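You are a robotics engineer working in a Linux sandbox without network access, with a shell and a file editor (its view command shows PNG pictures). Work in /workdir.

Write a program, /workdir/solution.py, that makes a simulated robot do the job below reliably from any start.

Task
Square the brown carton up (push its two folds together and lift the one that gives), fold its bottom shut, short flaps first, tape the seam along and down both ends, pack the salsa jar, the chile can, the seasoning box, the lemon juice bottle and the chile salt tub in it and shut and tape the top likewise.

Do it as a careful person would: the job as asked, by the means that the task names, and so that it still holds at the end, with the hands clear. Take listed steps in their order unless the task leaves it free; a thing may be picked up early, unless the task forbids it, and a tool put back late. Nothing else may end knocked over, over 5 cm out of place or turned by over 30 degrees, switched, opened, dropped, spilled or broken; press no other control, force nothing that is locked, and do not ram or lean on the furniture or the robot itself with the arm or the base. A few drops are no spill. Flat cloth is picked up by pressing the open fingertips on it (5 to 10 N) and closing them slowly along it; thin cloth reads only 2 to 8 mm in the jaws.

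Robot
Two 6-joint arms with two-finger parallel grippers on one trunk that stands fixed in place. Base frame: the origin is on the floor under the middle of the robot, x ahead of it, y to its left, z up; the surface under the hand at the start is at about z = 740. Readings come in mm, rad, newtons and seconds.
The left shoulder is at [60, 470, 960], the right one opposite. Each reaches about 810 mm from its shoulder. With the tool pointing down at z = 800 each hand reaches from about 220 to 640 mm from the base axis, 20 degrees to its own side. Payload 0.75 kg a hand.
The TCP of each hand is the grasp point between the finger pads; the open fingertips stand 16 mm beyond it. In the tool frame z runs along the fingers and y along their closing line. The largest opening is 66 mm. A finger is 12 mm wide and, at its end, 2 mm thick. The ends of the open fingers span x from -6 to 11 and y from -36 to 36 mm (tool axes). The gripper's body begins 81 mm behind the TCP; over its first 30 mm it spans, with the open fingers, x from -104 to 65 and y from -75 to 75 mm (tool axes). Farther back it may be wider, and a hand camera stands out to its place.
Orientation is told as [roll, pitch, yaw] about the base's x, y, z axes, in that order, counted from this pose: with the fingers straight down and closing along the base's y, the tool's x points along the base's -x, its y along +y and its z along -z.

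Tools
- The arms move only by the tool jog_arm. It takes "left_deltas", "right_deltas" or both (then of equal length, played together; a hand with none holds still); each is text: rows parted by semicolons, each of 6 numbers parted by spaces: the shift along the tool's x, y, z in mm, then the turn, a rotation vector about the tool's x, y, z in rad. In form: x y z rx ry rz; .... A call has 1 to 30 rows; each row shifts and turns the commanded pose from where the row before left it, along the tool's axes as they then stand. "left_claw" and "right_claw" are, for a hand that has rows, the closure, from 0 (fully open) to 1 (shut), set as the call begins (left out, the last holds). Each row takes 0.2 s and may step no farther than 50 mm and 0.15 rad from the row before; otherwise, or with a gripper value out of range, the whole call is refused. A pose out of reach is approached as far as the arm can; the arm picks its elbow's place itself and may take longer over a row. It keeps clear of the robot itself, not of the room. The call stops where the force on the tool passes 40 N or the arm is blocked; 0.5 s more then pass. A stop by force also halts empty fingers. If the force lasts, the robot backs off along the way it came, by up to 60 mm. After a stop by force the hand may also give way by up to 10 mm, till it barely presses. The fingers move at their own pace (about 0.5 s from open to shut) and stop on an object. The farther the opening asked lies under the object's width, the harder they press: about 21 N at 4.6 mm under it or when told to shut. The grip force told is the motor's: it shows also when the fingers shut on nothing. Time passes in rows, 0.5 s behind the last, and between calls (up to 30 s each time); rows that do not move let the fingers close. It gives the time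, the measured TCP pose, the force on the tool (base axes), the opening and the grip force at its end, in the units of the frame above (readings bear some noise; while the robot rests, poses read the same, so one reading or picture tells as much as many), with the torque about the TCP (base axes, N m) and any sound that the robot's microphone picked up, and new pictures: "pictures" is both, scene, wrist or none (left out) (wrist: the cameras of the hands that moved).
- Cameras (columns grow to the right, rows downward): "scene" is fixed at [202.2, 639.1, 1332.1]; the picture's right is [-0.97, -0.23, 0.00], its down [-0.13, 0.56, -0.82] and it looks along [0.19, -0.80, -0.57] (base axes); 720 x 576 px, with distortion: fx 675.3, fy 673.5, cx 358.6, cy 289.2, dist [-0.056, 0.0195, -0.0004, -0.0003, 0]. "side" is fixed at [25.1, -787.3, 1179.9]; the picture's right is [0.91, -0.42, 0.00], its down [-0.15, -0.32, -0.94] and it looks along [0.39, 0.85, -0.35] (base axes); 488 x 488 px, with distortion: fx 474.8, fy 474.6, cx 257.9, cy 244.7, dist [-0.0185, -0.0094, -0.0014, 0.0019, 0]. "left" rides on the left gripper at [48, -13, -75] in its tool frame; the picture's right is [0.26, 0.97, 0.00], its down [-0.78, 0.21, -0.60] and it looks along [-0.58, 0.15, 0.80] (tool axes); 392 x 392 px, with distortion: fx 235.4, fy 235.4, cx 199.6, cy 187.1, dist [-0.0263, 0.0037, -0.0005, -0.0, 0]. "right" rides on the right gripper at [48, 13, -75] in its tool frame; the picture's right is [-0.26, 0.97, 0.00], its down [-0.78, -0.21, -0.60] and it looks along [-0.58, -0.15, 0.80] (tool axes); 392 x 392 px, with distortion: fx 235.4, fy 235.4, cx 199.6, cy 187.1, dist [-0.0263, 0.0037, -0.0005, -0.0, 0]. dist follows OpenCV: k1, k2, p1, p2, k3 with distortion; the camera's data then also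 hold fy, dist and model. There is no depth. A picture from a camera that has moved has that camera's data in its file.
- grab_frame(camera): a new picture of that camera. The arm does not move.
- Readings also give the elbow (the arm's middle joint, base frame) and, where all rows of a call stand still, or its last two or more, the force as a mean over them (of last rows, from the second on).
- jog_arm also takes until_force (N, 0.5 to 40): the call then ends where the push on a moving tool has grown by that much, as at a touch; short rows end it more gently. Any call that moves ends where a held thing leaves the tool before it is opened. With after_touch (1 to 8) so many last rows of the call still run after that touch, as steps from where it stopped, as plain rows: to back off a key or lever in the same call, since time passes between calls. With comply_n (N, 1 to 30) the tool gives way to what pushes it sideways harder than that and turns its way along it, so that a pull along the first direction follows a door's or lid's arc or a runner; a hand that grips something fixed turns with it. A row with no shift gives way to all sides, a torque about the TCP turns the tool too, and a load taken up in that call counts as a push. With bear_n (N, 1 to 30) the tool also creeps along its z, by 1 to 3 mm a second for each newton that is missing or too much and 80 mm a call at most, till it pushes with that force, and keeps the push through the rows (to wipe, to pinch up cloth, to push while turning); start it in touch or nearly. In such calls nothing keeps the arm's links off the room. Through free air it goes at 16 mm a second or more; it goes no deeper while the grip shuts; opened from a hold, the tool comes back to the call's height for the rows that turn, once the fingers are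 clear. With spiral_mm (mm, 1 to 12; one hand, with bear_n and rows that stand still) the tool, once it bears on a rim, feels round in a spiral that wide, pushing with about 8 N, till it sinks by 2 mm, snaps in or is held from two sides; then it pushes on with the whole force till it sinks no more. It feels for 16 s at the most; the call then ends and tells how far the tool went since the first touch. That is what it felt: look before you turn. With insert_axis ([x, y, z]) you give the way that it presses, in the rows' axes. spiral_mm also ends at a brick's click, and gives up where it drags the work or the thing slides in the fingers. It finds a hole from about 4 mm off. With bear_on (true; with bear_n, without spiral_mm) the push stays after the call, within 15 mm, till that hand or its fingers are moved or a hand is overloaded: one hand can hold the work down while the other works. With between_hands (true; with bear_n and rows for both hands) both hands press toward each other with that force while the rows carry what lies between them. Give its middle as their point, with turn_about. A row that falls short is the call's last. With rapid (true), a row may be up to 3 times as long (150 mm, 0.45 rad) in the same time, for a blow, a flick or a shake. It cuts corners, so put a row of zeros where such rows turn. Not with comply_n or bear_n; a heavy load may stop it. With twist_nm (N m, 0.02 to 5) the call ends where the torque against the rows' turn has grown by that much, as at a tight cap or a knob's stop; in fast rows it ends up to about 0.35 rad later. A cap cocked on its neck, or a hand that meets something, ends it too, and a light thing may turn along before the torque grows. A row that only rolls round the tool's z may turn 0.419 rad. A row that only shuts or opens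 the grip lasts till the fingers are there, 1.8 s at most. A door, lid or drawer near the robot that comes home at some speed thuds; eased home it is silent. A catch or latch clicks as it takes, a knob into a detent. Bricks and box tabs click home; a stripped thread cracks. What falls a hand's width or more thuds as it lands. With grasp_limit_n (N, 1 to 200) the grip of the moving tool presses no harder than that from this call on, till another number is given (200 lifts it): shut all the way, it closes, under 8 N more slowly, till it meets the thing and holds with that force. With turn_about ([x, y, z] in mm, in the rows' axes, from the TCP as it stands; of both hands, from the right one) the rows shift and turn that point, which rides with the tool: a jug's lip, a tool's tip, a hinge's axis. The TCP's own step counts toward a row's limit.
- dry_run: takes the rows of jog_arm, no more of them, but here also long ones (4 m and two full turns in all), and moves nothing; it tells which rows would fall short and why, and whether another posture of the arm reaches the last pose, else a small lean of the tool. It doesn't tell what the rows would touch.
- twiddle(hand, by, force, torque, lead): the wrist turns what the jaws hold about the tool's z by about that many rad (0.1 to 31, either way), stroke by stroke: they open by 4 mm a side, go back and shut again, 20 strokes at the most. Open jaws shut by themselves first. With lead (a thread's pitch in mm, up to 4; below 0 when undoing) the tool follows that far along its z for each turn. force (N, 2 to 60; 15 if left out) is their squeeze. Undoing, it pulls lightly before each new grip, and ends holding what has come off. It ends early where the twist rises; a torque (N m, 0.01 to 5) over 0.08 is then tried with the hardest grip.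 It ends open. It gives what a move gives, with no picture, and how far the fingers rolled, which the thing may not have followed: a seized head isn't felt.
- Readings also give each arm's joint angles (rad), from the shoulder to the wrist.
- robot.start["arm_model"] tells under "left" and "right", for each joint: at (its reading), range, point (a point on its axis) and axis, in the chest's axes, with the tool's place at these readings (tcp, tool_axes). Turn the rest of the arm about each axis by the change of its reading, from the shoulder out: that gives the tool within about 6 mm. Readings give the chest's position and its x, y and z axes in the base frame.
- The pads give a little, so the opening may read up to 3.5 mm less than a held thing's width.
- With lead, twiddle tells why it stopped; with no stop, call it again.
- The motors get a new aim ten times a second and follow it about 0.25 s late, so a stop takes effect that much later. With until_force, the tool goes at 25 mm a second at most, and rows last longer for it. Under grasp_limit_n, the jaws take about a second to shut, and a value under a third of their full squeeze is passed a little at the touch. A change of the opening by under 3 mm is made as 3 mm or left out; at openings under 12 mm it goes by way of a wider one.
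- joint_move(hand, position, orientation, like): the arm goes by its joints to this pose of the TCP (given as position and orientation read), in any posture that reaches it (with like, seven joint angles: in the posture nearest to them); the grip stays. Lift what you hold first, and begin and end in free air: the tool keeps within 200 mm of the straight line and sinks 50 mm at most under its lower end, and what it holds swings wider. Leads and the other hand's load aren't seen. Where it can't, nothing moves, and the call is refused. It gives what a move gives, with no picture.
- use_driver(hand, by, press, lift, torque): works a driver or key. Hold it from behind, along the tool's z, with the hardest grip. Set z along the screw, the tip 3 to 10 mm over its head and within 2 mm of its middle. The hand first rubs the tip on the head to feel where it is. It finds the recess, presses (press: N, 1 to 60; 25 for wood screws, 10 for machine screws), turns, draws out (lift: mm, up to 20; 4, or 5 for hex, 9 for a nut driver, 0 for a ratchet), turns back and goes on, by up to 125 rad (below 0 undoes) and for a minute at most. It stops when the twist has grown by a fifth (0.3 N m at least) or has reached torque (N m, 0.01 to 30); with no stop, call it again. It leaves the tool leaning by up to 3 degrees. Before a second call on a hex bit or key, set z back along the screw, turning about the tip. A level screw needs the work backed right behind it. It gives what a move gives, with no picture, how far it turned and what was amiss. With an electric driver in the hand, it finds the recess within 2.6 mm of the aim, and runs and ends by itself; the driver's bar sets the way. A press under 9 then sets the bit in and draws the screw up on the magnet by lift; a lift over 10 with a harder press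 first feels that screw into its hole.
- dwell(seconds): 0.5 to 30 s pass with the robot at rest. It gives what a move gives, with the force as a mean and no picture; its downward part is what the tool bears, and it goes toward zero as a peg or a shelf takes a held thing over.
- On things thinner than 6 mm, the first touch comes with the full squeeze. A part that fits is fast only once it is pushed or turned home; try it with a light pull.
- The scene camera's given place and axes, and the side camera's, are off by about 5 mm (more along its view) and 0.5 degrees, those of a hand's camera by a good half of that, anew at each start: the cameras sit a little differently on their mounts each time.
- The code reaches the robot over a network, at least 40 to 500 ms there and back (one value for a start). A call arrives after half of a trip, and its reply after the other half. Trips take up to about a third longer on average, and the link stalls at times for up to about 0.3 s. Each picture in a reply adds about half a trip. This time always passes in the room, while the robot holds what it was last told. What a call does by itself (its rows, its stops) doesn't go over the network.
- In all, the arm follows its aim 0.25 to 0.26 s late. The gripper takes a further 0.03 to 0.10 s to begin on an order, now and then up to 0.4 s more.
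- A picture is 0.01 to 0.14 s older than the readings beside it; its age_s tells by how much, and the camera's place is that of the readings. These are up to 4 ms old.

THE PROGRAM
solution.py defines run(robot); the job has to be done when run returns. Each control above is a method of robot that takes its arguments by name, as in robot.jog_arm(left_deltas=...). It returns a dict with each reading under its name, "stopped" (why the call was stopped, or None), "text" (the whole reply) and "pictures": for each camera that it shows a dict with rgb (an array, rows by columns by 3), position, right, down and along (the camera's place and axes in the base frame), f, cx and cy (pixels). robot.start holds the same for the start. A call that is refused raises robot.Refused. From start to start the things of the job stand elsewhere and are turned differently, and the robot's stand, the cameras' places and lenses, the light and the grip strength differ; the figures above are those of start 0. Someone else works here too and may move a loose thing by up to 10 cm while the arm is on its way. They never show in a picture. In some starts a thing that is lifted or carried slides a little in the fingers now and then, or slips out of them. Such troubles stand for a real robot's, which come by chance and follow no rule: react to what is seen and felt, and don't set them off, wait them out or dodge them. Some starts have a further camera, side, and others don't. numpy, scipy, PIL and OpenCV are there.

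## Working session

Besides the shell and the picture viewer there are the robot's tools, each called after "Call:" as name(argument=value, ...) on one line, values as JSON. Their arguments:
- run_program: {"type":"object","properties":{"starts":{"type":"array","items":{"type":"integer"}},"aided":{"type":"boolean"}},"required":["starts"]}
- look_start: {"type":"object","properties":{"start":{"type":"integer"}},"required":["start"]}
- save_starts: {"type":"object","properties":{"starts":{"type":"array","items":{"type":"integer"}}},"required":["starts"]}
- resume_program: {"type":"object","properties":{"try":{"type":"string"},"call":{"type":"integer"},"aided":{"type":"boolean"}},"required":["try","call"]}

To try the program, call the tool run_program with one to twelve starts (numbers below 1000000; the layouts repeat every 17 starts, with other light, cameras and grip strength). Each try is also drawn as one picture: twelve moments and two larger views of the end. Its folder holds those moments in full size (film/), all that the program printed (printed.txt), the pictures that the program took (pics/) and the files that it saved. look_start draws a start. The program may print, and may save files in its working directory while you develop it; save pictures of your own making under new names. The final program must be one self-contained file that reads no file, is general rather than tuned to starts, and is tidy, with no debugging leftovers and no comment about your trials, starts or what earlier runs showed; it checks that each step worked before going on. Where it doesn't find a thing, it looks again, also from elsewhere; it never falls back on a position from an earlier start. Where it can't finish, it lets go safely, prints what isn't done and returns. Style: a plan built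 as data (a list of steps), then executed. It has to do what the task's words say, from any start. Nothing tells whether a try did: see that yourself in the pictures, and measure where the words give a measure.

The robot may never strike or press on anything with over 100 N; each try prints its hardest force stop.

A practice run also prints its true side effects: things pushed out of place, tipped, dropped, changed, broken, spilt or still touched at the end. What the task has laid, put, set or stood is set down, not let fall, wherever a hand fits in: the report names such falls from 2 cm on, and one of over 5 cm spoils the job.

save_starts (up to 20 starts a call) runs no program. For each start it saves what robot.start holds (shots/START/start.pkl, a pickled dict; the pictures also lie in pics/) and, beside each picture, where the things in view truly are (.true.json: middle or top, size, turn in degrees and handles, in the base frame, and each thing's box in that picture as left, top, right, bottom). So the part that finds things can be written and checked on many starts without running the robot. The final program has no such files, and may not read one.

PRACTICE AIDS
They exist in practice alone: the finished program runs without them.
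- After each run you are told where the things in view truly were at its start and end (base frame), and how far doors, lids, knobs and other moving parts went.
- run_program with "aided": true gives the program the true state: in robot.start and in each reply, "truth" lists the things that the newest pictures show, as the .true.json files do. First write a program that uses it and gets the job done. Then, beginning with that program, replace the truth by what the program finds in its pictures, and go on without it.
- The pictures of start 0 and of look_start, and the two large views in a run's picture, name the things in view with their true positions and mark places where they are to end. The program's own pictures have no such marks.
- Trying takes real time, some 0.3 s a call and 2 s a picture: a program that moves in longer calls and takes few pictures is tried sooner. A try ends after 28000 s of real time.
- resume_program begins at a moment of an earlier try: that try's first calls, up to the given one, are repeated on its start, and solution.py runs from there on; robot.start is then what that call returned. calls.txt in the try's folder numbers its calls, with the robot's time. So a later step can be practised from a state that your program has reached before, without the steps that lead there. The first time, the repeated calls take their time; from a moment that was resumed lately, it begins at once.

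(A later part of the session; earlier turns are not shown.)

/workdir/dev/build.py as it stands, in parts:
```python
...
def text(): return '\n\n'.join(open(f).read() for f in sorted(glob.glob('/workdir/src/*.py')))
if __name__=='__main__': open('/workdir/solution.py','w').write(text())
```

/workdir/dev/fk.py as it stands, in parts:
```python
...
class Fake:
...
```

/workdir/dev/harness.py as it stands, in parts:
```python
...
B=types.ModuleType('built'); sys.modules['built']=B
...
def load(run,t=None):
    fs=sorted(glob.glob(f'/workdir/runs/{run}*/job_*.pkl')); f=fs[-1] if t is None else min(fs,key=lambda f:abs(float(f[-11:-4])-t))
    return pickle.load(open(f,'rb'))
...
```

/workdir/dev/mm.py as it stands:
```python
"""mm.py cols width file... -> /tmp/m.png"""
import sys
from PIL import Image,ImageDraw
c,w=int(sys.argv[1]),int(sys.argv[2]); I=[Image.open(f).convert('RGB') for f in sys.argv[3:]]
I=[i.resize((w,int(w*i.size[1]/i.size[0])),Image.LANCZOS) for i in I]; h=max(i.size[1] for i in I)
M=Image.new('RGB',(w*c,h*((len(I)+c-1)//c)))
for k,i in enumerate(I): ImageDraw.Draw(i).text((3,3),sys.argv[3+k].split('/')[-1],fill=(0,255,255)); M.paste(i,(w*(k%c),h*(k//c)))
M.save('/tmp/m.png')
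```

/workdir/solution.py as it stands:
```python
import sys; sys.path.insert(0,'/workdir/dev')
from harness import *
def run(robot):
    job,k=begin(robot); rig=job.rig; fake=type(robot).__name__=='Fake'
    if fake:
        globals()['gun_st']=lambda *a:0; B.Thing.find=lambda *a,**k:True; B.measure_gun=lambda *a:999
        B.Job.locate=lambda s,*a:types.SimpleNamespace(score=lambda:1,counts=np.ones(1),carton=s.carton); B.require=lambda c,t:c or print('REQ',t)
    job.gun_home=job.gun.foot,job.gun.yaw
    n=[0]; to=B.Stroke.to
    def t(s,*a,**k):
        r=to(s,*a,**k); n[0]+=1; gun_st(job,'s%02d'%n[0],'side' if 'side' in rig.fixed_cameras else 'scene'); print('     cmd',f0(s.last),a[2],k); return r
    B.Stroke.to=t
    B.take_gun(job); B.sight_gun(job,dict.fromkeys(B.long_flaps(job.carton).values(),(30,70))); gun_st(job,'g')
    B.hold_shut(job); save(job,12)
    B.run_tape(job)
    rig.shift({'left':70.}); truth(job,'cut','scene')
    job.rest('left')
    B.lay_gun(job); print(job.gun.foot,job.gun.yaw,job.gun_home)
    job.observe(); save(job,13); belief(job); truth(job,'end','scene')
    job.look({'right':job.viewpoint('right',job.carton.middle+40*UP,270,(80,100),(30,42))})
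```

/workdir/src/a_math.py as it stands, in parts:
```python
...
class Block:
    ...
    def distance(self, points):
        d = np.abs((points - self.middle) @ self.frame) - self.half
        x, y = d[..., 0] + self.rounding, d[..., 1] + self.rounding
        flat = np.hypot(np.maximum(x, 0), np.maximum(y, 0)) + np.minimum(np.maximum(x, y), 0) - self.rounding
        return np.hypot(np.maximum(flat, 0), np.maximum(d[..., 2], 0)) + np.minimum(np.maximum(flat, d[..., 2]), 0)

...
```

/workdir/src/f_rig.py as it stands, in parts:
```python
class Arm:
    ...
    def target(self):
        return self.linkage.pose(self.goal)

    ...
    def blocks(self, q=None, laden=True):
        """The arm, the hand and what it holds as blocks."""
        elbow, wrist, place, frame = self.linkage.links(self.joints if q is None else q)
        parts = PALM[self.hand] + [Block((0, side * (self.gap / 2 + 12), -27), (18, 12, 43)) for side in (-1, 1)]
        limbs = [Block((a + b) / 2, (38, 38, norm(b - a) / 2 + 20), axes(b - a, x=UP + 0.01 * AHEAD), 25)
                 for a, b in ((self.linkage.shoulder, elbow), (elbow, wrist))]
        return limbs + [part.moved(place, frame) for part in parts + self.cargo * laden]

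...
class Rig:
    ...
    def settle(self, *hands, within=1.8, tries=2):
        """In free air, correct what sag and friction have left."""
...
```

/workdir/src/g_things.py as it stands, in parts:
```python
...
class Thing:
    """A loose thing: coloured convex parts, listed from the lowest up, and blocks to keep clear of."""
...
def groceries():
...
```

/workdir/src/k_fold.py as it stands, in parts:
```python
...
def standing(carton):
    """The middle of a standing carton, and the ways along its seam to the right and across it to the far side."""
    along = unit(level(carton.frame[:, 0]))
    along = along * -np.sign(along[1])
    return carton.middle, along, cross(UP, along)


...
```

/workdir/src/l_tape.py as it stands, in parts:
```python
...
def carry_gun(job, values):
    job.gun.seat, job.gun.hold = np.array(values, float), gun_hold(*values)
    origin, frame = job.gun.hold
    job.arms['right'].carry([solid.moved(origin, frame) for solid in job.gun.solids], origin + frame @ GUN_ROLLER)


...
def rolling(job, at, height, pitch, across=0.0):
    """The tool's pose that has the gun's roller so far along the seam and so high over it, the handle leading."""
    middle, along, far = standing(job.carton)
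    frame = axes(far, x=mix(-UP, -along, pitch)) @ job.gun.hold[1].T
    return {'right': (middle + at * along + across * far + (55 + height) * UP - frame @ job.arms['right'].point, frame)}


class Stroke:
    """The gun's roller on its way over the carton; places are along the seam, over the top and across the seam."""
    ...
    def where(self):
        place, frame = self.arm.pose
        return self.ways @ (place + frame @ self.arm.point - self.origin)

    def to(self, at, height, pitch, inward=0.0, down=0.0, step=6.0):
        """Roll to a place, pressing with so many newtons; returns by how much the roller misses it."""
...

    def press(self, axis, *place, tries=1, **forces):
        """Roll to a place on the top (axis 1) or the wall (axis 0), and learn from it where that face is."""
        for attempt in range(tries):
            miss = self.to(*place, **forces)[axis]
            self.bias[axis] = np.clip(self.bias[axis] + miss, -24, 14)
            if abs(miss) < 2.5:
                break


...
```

```bash
cd /workdir && cat > dev/try.py <<'E'
"""kinematic dry run of solution.py from a saved job: python3 dev/try.py RUN [TIME]"""
exec(open('/workdir/dev/fk.py').read())
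sys.path.insert(0,'/workdir'); os.chdir('/tmp')
run=sys.argv[1]; J=load(run,float(sys.argv[2]) if len(sys.argv)>2 else None); n=int(glob.glob(f'/workdir/runs/{run}*')[0].split('start')[1])
import solution
B.Job.observe=lambda s,*a,**k:None; B.Thing.find=lambda *a,**k:True; B.measure_gun=lambda *a:1999; solution.gun_st=lambda *a:0
B.Job.locate=lambda s,*a,**k:types.SimpleNamespace(score=lambda:1,counts=np.ones(1)*999,carton=s.carton)
_j=Fake.jog_arm
def jog(s,**k):
    g={h:s.r[h+'_finger_gap'] for h in HANDS}; _j(s,**k); job=J[0]
    for h in HANDS:
        if k.get(h+'_claw')==1:
            a=job.arms[h]
            if a.cargo or 'grasp_limit_n' in k: s.r[h+'_finger_gap']=g[h]
            for t in [job.gun,*job.groceries.values()]:
                if t.name in job.rig.things and min(b.distance(a.target[0]) for b in t.blocks())<0: s.r[h+'_finger_gap']=t.grip
    return dict(s.r)
Fake.jog_arm=jog
solution.run(Fake(n,J))
E
python3 - <<'E'
s=open('/workdir/solution.py').read()
a=s.index('    if fake:'); b=s.index('    job.gun_home')
open('/workdir/solution.py','w').write(s[:a]+s[b:])
E
timeout 200 python3 dev/try.py 081 354 2>&1 | tail -40; grep -n "def roll_over" -A22 dev/prep.py | cut -c1-260
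```

```text
sight 1999 [ 3.  3. 15.  0.  0.  0.] 1 999.0 [0. 0. 0.]
     cmd -6,12,0 40 {'down': 8}
     cmd -6,-9,4 40 {'down': 8}
     cmd -6,-12,6 40 {'down': 8}
     cmd 20,-12,6 40 {'down': 8}
     cmd 55,-12,8 40 {'down': 8}
     cmd 98,-12,9 40 {'down': 8}
     cmd 114,-13,10 43 {'down': 7}
     cmd 130,-22,10 52 {'down': 2}
     cmd 130,-29,9 66 {}
     cmd 121,-29,6 68 {'inward': 8}
     cmd 110,-29,7 68 {'inward': 8}
     cmd 100,-38,8 68 {'inward': 8}
     cmd 97,-52,8 68 {'inward': 8}
     cmd 97,-52,9 48 {'inward': 4}
     cmd 94,-52,5 30 {'inward': 3}
cut t=70  |r tip 289,-321,1190 d1,-0,-1 F1,1,1 g20
[ 348.3 -284.7  740. ] 5.0 (array([ 348.3, -284.7,  740. ]), np.float64(5.0))
   belief C 226,-43,864 y-92 up [ 0. -1.  0.] a=89 BB=90 FB=90 LB=91 RB=92
end t=87  |r tip 252,-307,845 d-2,-3,-4 F1,1,1 g66
34:def roll_over(b,M,M2,u,v,psi0,dpsi,st,lift=50,lean=65,sq=12,claw=0.2,u2=None):
35-    S={'left':-1,'right':1}
36-    def at(M,psi,d,u=u,v=v): return {h:tipat(M+s*u*(109+d),side_R(u,v,s,psi,lean),(6,0,16)) for h,s in S.items()}
37-    
38-    for h in S: b.enter(h,[t[h] for t in(at(M+130*UP,psi0,55),at(M,psi0,0),at(M+lift*UP,psi0,0),at(M2+lift*UP,psi0+dpsi/2,0),at(M2+lift*UP,psi0+dpsi,0),at(M2,psi0+dpsi,0))],claw)
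39-    b.go(at(M,psi0,25),step=15)
40-    for h,t in at(M,psi0,15).items(): b.settle(h,*t,tol=2,n=2)
41-    off={h:b.cmd[h][0]-at(M,psi0,15)[h][0] for h in S}
42-    def go(t,**k): b.go({h:(p+off[h],R) for h,(p,R) in t.items()},**k)
43-    go(at(M,psi0,-sq),step=4); st('squeeze',True)
44-    top=max(M[2],M2[2])+lift
45-    go(at(np.r_[M[:2],top],psi0,-sq),step=10); st('lifted',True)
46-    for k in range(1,7):
47-        P=M+(M2-M)*k/6; go(at(np.r_[P[:2],top],psi0+dpsi*k/6,-sq),turn=0.08,step=10)
48-        if k%3==0: st(f'turn{k}',True)
49-    go(at(M2-6*UP,psi0+dpsi,-sq),step=6); st('down',True)
50-    go(at(M2-6*UP,psi0+dpsi,35),step=6); st('open',True)
51-def stand_up(b,h,M2,u2,st,gam=25,p0=22,roll=1):
52-    C,u,v=carton(b); s=1 if h=='right' else -1
53-    bw=b.T('brown carton back wall'); P=np.array(bw['centre'])-93*v
54-    def R(phi,u):
55-        v=np.cross(UP,u); f=v*np.cos(rad(phi))-UP*np.sin(rad(phi)); n=UP*np.cos(rad(phi))+v*np.sin(rad(phi))
56-        return frame(f*np.cos(rad(gam))-s*u*np.sin(rad(gam)),y=roll*n)
```

Call:
resume_program(try="081_start7", call=209, aided=true)

```text
start 7: the program ran to its end; ended at 464 s after 65 calls; force stops 0; side effects: kit salsa is still touched; kit chiles is still touched; kit mix is still touched; kit juice is still touched; picture: runs/088_start7/film.png
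truly, at the start (base frame, mm): brown carton middle [315.0, 75.0, 742.0], turned -90.0 degrees; salsa jar middle [417.0, 287.0, 778.0], turned 28.0 degrees; brown carton inside top [268.0, 75.0, 813.0], turned -90.0 degrees; chile can middle [499.0, 32.0, 770.0], turned 83.0 degrees; seasoning box middle [526.0, 219.0, 779.0], turned 67.0 degrees; lemon juice bottle middle [474.0, -83.0, 782.0], turned -48.0 degrees; chile salt tub middle [490.0, -160.0, 781.0], turned -90.0 degrees; brown carton back wall middle [315.0, -65.0, 751.0], turned to 178.0 degrees (shut 90.0, open 0.0); brown carton back top flap middle [404.0, -65.0, 751.0], turned to 0.0 degrees (shut 90.0, open 0.0); brown carton back bottom flap middle [226.0, -65.0, 751.0], turned to 0.0 degrees (shut 90.0, open 0.0); red tape gun middle [356.0, -283.0, 769.0], turned 5.0 degrees; brown carton front top flap middle [404.0, 75.0, 742.0], turned to 0.0 degrees (shut 90.0, open 0.0); brown carton left wall middle [315.0, 110.0, 748.0], turned to 2.0 degrees (shut 90.0, open 0.0); brown carton left top flap middle [400.0, 110.0, 748.0], turned to 0.0 degrees (shut 90.0, open 0.0); brown carton front bottom flap middle [226.0, 75.0, 742.0], turned to 0.0 degrees (shut 90.0, open 0.0); brown carton left bottom flap middle [230.0, 110.0, 748.0], turned to 0.0 degrees (shut 90.0, open 0.0)
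truly, at the end (base frame, mm): brown carton middle [235.0, -37.0, 864.0], turned -91.0 degrees; salsa jar middle [111.0, 298.0, 871.0], turned -92.0 degrees; brown carton inside top [307.0, -38.0, 911.0], turned -91.0 degrees; chile can middle [26.0, -190.0, 863.0], turned 22.0 degrees; seasoning box middle [111.0, 191.0, 872.0], turned 97.0 degrees; lemon juice bottle middle [114.0, -189.0, 875.0], turned 102.0 degrees; chile salt tub middle [490.0, -160.0, 781.0], turned -90.0 degrees; brown carton left bottom flap middle [307.0, 31.0, 911.0], turned to 92.8 degrees (shut 90.0, open 0.0); brown carton right bottom flap middle [307.0, -112.0, 911.0], turned to 92.9 degrees (shut 90.0, open 0.0); brown carton right wall middle [305.0, -148.0, 864.0], turned to 87.3 degrees (shut 90.0, open 0.0); brown carton left wall middle [309.0, 66.0, 864.0], turned to 87.3 degrees (shut 90.0, open 0.0); brown carton front bottom flap middle [271.0, -37.0, 917.0], turned to 90.1 degrees (shut 90.0, open 0.0); brown carton back bottom flap middle [343.0, -44.0, 917.0], turned to 90.4 degrees (shut 90.0, open 0.0); brown carton back wall middle [379.0, -45.0, 864.0], turned to 92.7 degrees (shut 90.0, open 0.0); brown carton right top flap middle [305.0, -148.0, 779.0], turned to -0.0 degrees (shut 90.0, open 0.0); brown carton left top flap middle [309.0, 66.0, 779.0], turned to 0.4 degrees (shut 90.0, open 0.0)
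truly, parts that move: brown carton back wall turns from 90 (shut) to 0 (open) degrees: 178 at the start, 92.6 to 178 on the way, 92.7 at the end; brown carton back top flap turns from 90 (shut) to 0 (open) degrees: 0 at the start, 0 to 1.3 on the way, 0.3 at the end; brown carton back bottom flap turns from 90 (shut) to 0 (open) degrees: 0 at the start, 0 to 90.4 on the way, 90.4 at the end; brown carton front top flap turns from 90 (shut) to 0 (open) degrees: 0 at the start, -0.2 to 1 on the way, 1 at the end; brown carton left wall turns from 90 (shut) to 0 (open) degrees: 2 at the start, 2 to 87.4 on the way, 87.3 at the end; brown carton left top flap turns from 90 (shut) to 0 (open) degrees: 0 at the start, 0 to 0.4 on the way, 0.4 at the end; brown carton front bottom flap turns from 90 (shut) to 0 (open) degrees: 0 at the start, 0 to 90.1 on the way, 90.1 at the end; brown carton left bottom flap turns from 90 (shut) to 0 (open) degrees: 0 at the start, 0 to 92.8 on the way, 92.8 at the end
state 081_start7/job_00354.0.npy 0.0
sight 1644.3191852884836 [ 4.2  3.9  8.7 -2.2 -7.3  3.1] 0.6949985041945985 404.0 [-1.6 -1.5  0. ]
g t=383 bel 86,14,65 true 78,7,67 n-46 M 308,-44,864 y-91 48 48 d -8,3,7 F 8,1,1 g21.7 
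   397.5 heard: rip
s01 t=398 bel 0,1,7 true -11,-4,13 n-43 M 308,-44,864 y-91 90 90 d -1,4,3 F 6,4,7 g21.7 
     cmd -6,12,0 40 {'down': 8}
s02 t=399 bel -1,1,5 true -14,-4,11 n-44 M 308,-44,864 y-91 90 90 d -1,4,2 F 6,3,8 g21.7 
     cmd -6,7,-0 40 {'down': 8}
   401.8 heard: rip
s03 t=402 bel 24,-6,3 true 7,-7,12 n-45 M 308,-44,864 y-91 90 90 d 2,2,1 F 6,6,6 g21.7 
     cmd 20,5,-1 40 {'down': 8}
   404.6 heard: rip
s04 t=405 bel 57,-1,2 true 39,-6,12 n-46 M 308,-44,864 y-91 90 90 d 2,1,-0 F 6,5,4 g21.7 
     cmd 55,3,2 40 {'down': 8}
   407.7 heard: rip
s05 t=408 bel 102,-0,1 true 82,-2,11 n-46 M 308,-44,864 y-91 90 90 d 3,2,0 F 7,3,6 g21.8 
     cmd 98,2,3 40 {'down': 8}
   410.2 heard: rip
s06 t=410 bel 117,3,0 true 97,1,12 n-49 M 308,-44,864 y-91 90 90 d 3,1,-1 F 6,2,6 g21.8 
     cmd 114,0,3 43 {'down': 7}
s07 t=414 bel 136,1,-14 true 145,-1,-26 n-48 M 308,-44,864 y-91 90 90 d 1,2,2 F 1,1,-0 g22.7 
     cmd 130,-9,2 52 {'down': 2}
s08 t=417 bel 134,3,-21 true 139,1,-35 n-62 M 308,-44,864 y-91 90 90 d -1,1,0 F 1,1,0 g22.7 
     cmd 130,-16,1 66 {}
s09 t=419 bel 120,-1,-17 true 124,-3,-30 n-65 M 308,-44,864 y-91 90 90 d -1,-2,-1 F 0,-1,0 g22.7 
     cmd 121,-16,-1 68 {'inward': 8}
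s10 t=421 bel 118,-1,-23 true 122,-3,-37 n-65 M 308,-44,864 y-91 90 90 d -1,-2,-2 F 0,-2,-0 g22.7 
     cmd 120,-25,-0 68 {'inward': 8}
s11 t=423 bel 116,-0,-39 true 121,-0,-53 n-65 M 308,-44,864 y-91 90 90 d -0,-2,-0 F 0,-2,1 g22.7 
     cmd 118,-39,0 68 {'inward': 8}
s12 t=428 bel 113,4,-32 true 121,2,-43 n-46 M 308,-44,864 y-91 90 90 d 0,-1,-5 F 1,-1,-9 g22.7 
     cmd 116,-39,0 48 {'inward': 4}
   432.3 heard: snap
s13 t=432 bel 113,1,-35 true 124,1,-42 n-29 M 308,-44,864 y-91 90 90 d -1,3,-2 F -6,-5,-10 g22.7 
     cmd 113,-39,-2 30 {'inward': 3}
cut t=438 C 235,-37,864 y-91 t90 a=87 BB=90 FB=90 LB=93 RB=93 |r tip 282,-322,1183 d2,2,-1 F-6,3,-12 g23
[ 350.8 -284.2  740. ] 5.0 (array([ 348.3, -284.7,  740. ]), np.float64(5.0))
   belief C 226,-41,864 y-91 up [ 0. -1.  0.] a=89 BB=90 FB=90 LB=91 RB=92
end t=460 C 235,-37,864 y-91 t90 a=87 BB=90 FB=90 LB=93 RB=93 |r tip 216,-185,1094 d-2,2,-6 F2,0,-6 g66
```

```bash
cd /workdir; ls runs/088*/pics | tail -8; python3 dev/mm.py 3 1500 runs/088*/s06.png runs/088*/s07.png runs/088*/s11.png runs/088*/s13.png $(ls runs/088*/pics/*.png | tail -4)
```

```text
315_left.json
315_left.png
316_right.json
316_right.png
317_scene.json
317_scene.png
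319_right.json
319_right.png
```

View /tmp/m.png

```text
read_image /tmp/m.png failed: ret.returncode=1, ret.stderr=b'convert: the picture is 4500x4500 pixels; each side may be at most 4096\n'
```

```bash
cd /workdir && python3 dev/mm.py 4 440 runs/088*/s06.png runs/088*/s07.png runs/088*/s11.png runs/088*/s13.png $(ls runs/088*/pics/*.png | tail -4)
```

```text
(no output)
```

View /tmp/m.png

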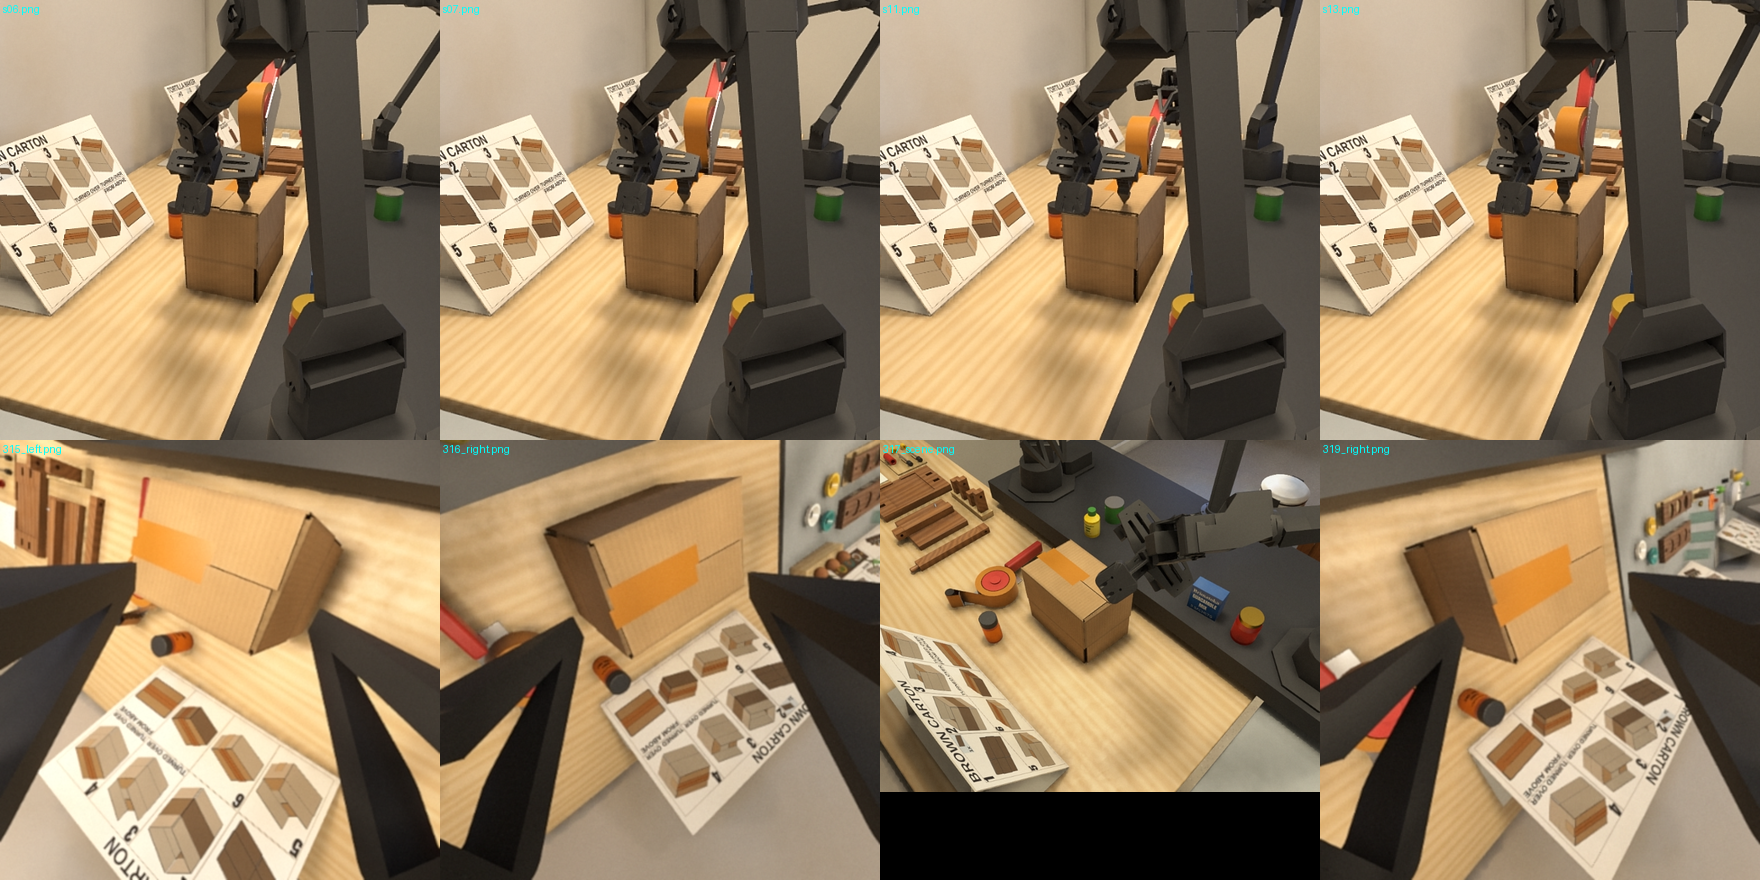

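```bash
cd /workdir && python3 - <<'E'
p='src/l_tape.py'; s=open(p).read()
s=s[:s.index('    def press(self, axis')]+'''    def press(self, axis, *place, sink=0.0, tries=1, **forces):
        """Roll to a place on the top (axis 1) or the wall (axis 0), aiming to lie so far under it, and learn where it is."""
        for attempt in range(tries):
            miss = self.to(*(place - sink * np.eye(3)[axis]), **forces)[axis] - sink
            self.bias[axis] = np.clip(self.bias[axis] + miss, -24, 14)
            if abs(miss) < 2.5:
                break

    def rock(self, by):
        """Note that the gun has rocked in the fingers."""
        carry_gun(self.job, self.job.gun.seat + [0, by, 0, 0, 0, 0])
        self.bias[:2] = 0


def run_tape(job):
    """Lay a strip from the middle of the seam to its right end and down the wall, and cut it on the blade."""
    stroke, top, wall = Stroke(job), Stroke.TOP, Stroke.WALL
    job.rig.go(rolling(job, 4, 34, 40), step=20)
    job.rig.settle('right')
    stroke.press(1, 4, top, 40, down=8, tries=3)
    for at in (35, 70):
        stroke.press(1, at, top, 40, down=8)
    stroke.rock((stroke.where()[1] - top) / 2.6)
    stroke.press(1, 96, top, 50, down=8)
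    stroke.to(112, top - 1, 58, down=7)
    stroke.to(122, 5, 62, down=3)
    stroke.rock(8.0)
    stroke.to(138, -8, 68)
    stroke.press(0, wall, -8, 68, inward=8, sink=8, tries=3)
    for height in (-22, -36, -48):
        stroke.press(0, wall, height, 68, inward=8, sink=8)
    stroke.to(wall - 3, -46, 48, inward=4)
    stroke.to(wall - 5, -44, 29, inward=3)
    job.rig.go(rolling(job, 145, -40, 30), rolling(job, 155, 70, 40), step=12)
'''
open(p,'w').write(s)
E
timeout 200 python3 dev/try.py 081 354 2>&1 | tail -4; cat > /tmp/a.py <<'E'
exec(open('/workdir/dev/fk.py').read())
job,k,T=load('088',391)
a=job.arms['right']; P=rolling(job,50,12,40)['right']; M,u,v=standing(job.carton)
p0=P[0]+P[1]@a.point; carry_gun(job,job.gun.seat+[0,1,0,0,0,0]); d=P[0]+P[1]@a.point-p0; print(d@u,d[2])
E
timeout 100 python3 /tmp/a.py
```

```text
cut t=73  |r tip 289,-327,1190 d1,-0,-0 F1,1,1 g20
[ 348.3 -284.7  740. ] 5.0 (array([ 348.3, -284.7,  740. ]), np.float64(5.0))
   belief C 226,-43,864 y-92 up [ 0. -1.  0.] a=89 BB=90 FB=90 LB=91 RB=92
end t=90  |r tip 252,-307,845 d-2,-3,-4 F1,1,1 g66
3.5493594803505437 -2.1663901526520704
```

```bash
cd /workdir && sed -i 's|- top) / 2.6)|- top) / 2.3)|' src/l_tape.py
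```

```text
(no output)
```

Call:
resume_program(try="081_start7", call=209, aided=true)

```text
start 7: the program ran to its end; ended at 469 s after 70 calls; force stops 0; side effects: kit salsa is still touched; kit chiles is still touched; kit mix is still touched; kit juice is still touched; picture: runs/089_start7/film.png
truly, at the start (base frame, mm): brown carton middle [315.0, 75.0, 742.0], turned -90.0 degrees; salsa jar middle [417.0, 287.0, 778.0], turned 28.0 degrees; brown carton inside top [268.0, 75.0, 813.0], turned -90.0 degrees; chile can middle [499.0, 32.0, 770.0], turned 83.0 degrees; seasoning box middle [526.0, 219.0, 779.0], turned 67.0 degrees; lemon juice bottle middle [474.0, -83.0, 782.0], turned -48.0 degrees; chile salt tub middle [490.0, -160.0, 781.0], turned -90.0 degrees; brown carton back wall middle [315.0, -65.0, 751.0], turned to 178.0 degrees (shut 90.0, open 0.0); brown carton back top flap middle [404.0, -65.0, 751.0], turned to 0.0 degrees (shut 90.0, open 0.0); brown carton back bottom flap middle [226.0, -65.0, 751.0], turned to 0.0 degrees (shut 90.0, open 0.0); red tape gun middle [356.0, -283.0, 769.0], turned 5.0 degrees; brown carton front top flap middle [404.0, 75.0, 742.0], turned to 0.0 degrees (shut 90.0, open 0.0); brown carton left wall middle [315.0, 110.0, 748.0], turned to 2.0 degrees (shut 90.0, open 0.0); brown carton left top flap middle [400.0, 110.0, 748.0], turned to 0.0 degrees (shut 90.0, open 0.0); brown carton front bottom flap middle [226.0, 75.0, 742.0], turned to 0.0 degrees (shut 90.0, open 0.0); brown carton left bottom flap middle [230.0, 110.0, 748.0], turned to 0.0 degrees (shut 90.0, open 0.0)
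truly, at the end (base frame, mm): brown carton middle [236.0, -36.0, 864.0], turned -91.0 degrees; salsa jar middle [111.0, 298.0, 871.0], turned -92.0 degrees; brown carton inside top [308.0, -37.0, 911.0], turned -91.0 degrees; chile can middle [26.0, -190.0, 863.0], turned 22.0 degrees; seasoning box middle [111.0, 191.0, 872.0], turned 97.0 degrees; lemon juice bottle middle [114.0, -189.0, 875.0], turned 102.0 degrees; chile salt tub middle [490.0, -160.0, 781.0], turned -90.0 degrees; brown carton left bottom flap middle [308.0, 31.0, 911.0], turned to 92.8 degrees (shut 90.0, open 0.0); brown carton right bottom flap middle [308.0, -111.0, 911.0], turned to 92.9 degrees (shut 90.0, open 0.0); brown carton left wall middle [310.0, 67.0, 864.0], turned to 87.3 degrees (shut 90.0, open 0.0); brown carton right wall middle [307.0, -147.0, 864.0], turned to 87.3 degrees (shut 90.0, open 0.0); brown carton front bottom flap middle [272.0, -36.0, 917.0], turned to 90.4 degrees (shut 90.0, open 0.0); brown carton back bottom flap middle [344.0, -44.0, 917.0], turned to 90.4 degrees (shut 90.0, open 0.0); brown carton back wall middle [380.0, -44.0, 864.0], turned to 92.7 degrees (shut 90.0, open 0.0); brown carton right top flap middle [306.0, -147.0, 779.0], turned to -0.0 degrees (shut 90.0, open 0.0); brown carton left top flap middle [310.0, 67.0, 779.0], turned to 0.4 degrees (shut 90.0, open 0.0)
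truly, parts that move: brown carton back wall turns from 90 (shut) to 0 (open) degrees: 178 at the start, 92.6 to 178 on the way, 92.7 at the end; brown carton back top flap turns from 90 (shut) to 0 (open) degrees: 0 at the start, 0 to 0.8 on the way, 0.8 at the end; brown carton back bottom flap turns from 90 (shut) to 0 (open) degrees: 0 at the start, 0 to 90.4 on the way, 90.4 at the end; brown carton front top flap turns from 90 (shut) to 0 (open) degrees: 0 at the start, -1.1 to 0.6 on the way, 0.6 at the end; brown carton left wall turns from 90 (shut) to 0 (open) degrees: 2 at the start, 2 to 87.4 on the way, 87.3 at the end; brown carton left top flap turns from 90 (shut) to 0 (open) degrees: 0 at the start, 0 to 0.4 on the way, 0.4 at the end; brown carton front bottom flap turns from 90 (shut) to 0 (open) degrees: 0 at the start, 0 to 90.4 on the way, 90.4 at the end; brown carton left bottom flap turns from 90 (shut) to 0 (open) degrees: 0 at the start, 0 to 92.8 on the way, 92.8 at the end
 90 d 3,1,2 F 5,3,8 g21.8 
     cmd 4,12,0 40.0 {'down': 8}
   397.9 heard: rip
s02 t=398 bel 6,-1,2 true -12,-0,11 n-45 M 308,-44,864 y-91 90 90 d 1,0,5 F 0,-1,8 g22.3 
     cmd 4,9,3 40.0 {'down': 8}
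s03 t=400 bel 6,-1,-4 true -19,1,11 n-47 M 308,-44,864 y-91 90 90 d 1,-0,5 F 0,-0,8 g22.5 
     cmd 4,2,4 40.0 {'down': 8}
   402.5 heard: rip
s04 t=402 bel 35,-4,-6 true 6,-2,12 n-49 M 308,-44,864 y-91 90 90 d 4,-1,1 F 6,6,5 g22.7 
     cmd 35,-4,4 40.0 {'down': 8}
   405.2 heard: rip
s05 t=405 bel 69,-0,-6 true 41,3,12 n-49 M 308,-44,864 y-91 90 90 d 4,-2,-0 F 5,5,7 g22.7 
     cmd 70,-6,7 40.0 {'down': 8}
   408.8 heard: rip, rip
s06 t=409 bel 95,2,13 true 93,7,11 n-51 M 308,-44,864 y-91 90 90 d 4,-2,-1 F 4,3,7 g22.8 
     cmd 96,12,7 50.0 {'down': 8}
s07 t=412 bel 109,4,12 true 107,6,11 n-59 M 308,-44,864 y-91 90 90 d 1,-4,-2 F 1,1,7 g23.0 
     cmd 112,12,5 58 {'down': 7}
s08 t=414 bel 128,-3,-5 true 165,1,-48 n-47 M 308,-44,864 y-91 90 90 d 2,2,5 F 1,2,-1 g23.0 
     cmd 122,6,3 62 {'down': 3}
s09 t=418 bel 141,3,-14 true 149,8,-35 n-62 M 308,-44,864 y-91 90 90 d -0,0,2 F 1,1,-1 g22.8 
     cmd 138,-8,5 68 {}
   420.5 heard: rip
s10 t=420 bel 112,-1,-11 true 120,6,-33 n-63 M 308,-44,864 y-91 90 90 d 1,-3,1 F 8,-9,-4 g22.8 
     cmd 113,-8,3 68.0 {'inward': 8}
s11 t=422 bel 110,5,-16 true 121,12,-38 n-61 M 309,-43,864 y-91 90 90 d -0,3,2 F 6,-15,-4 g23.0 
     cmd 104,-8,3 68.0 {'inward': 8}
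   424.6 heard: rip
s12 t=425 bel 108,2,-31 true 120,10,-54 n-61 M 310,-43,864 y-91 90 90 d -1,3,4 F -0,-13,1 g23.2 
     cmd 102,-22,0 68.0 {'inward': 8}
s13 t=427 bel 108,2,-45 true 120,9,-68 n-61 M 310,-43,864 y-91 90 90 d -1,5,4 F -2,-13,2 g23.4 
     cmd 100,-36,-1 68.0 {'inward': 8}
s14 t=429 bel 107,0,-58 true 121,10,-82 n-61 M 310,-42,864 y-91 90 90 d -1,4,4 F -2,-13,3 g23.4 
     cmd 100,-48,-2 68.0 {'inward': 8}
s15 t=433 bel 102,0,-42 true 120,8,-60 n-43 M 310,-42,864 y-91 90 90 d -1,-1,-2 F 3,-3,-10 g23.2 
     cmd 104,-46,-2 48 {'inward': 4}
   437.6 heard: snap
s16 t=438 bel 108,6,-40 true 131,10,-51 n-24 M 310,-42,864 y-91 90 90 d -4,6,-3 F -5,-12,-6 g23.1 
     cmd 102,-44,-2 29 {'inward': 3}
cut t=443 C 236,-36,864 y-91 t90 a=87 BB=90 FB=90 LB=93 RB=93 |r tip 282,-324,1184 d2,-1,-2 F-4,2,-11 g23
[ 353.3 -284.7  740. ] 6.0 (array([ 348.3, -284.7,  740. ]), np.float64(5.0))
   belief C 226,-40,864 y-91 up [ 0. -1.  0.] a=89 BB=90 FB=90 LB=91 RB=92
end t=464 C 236,-36,864 y-91 t90 a=87 BB=90 FB=90 LB=93 RB=93 |r tip 218,-188,1098 d-3,5,-10 F1,2,-6 g66
```

```bash
cd /workdir && head -5 runs/089*/printed.txt | cut -c1-200; python3 dev/mm.py 2 700 $(ls runs/089*/pics/*right.png | tail -2)
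```

```text
state 081_start7/job_00354.0.npy 0.0
sight 1901.1962203271885 [ 7.6  1.8  7.6 -0.5 -7.3  2.3] 0.7007747227779861 407.0 [-1.4 -1.8  0. ]
g t=383 bel 80,-2,71 true 76,-5,68 n-46 M 308,-44,864 y-91 48 48 d -9,3,8 F 7,-0,2 g21.7 
   396.1 heard: rip
s01 t=396 bel 6,-5,9 true -4,-5,12 n-43 M 308,-44,864 y-91 90 90 d 3,1,2 F 5,3,8 g21.8 
```

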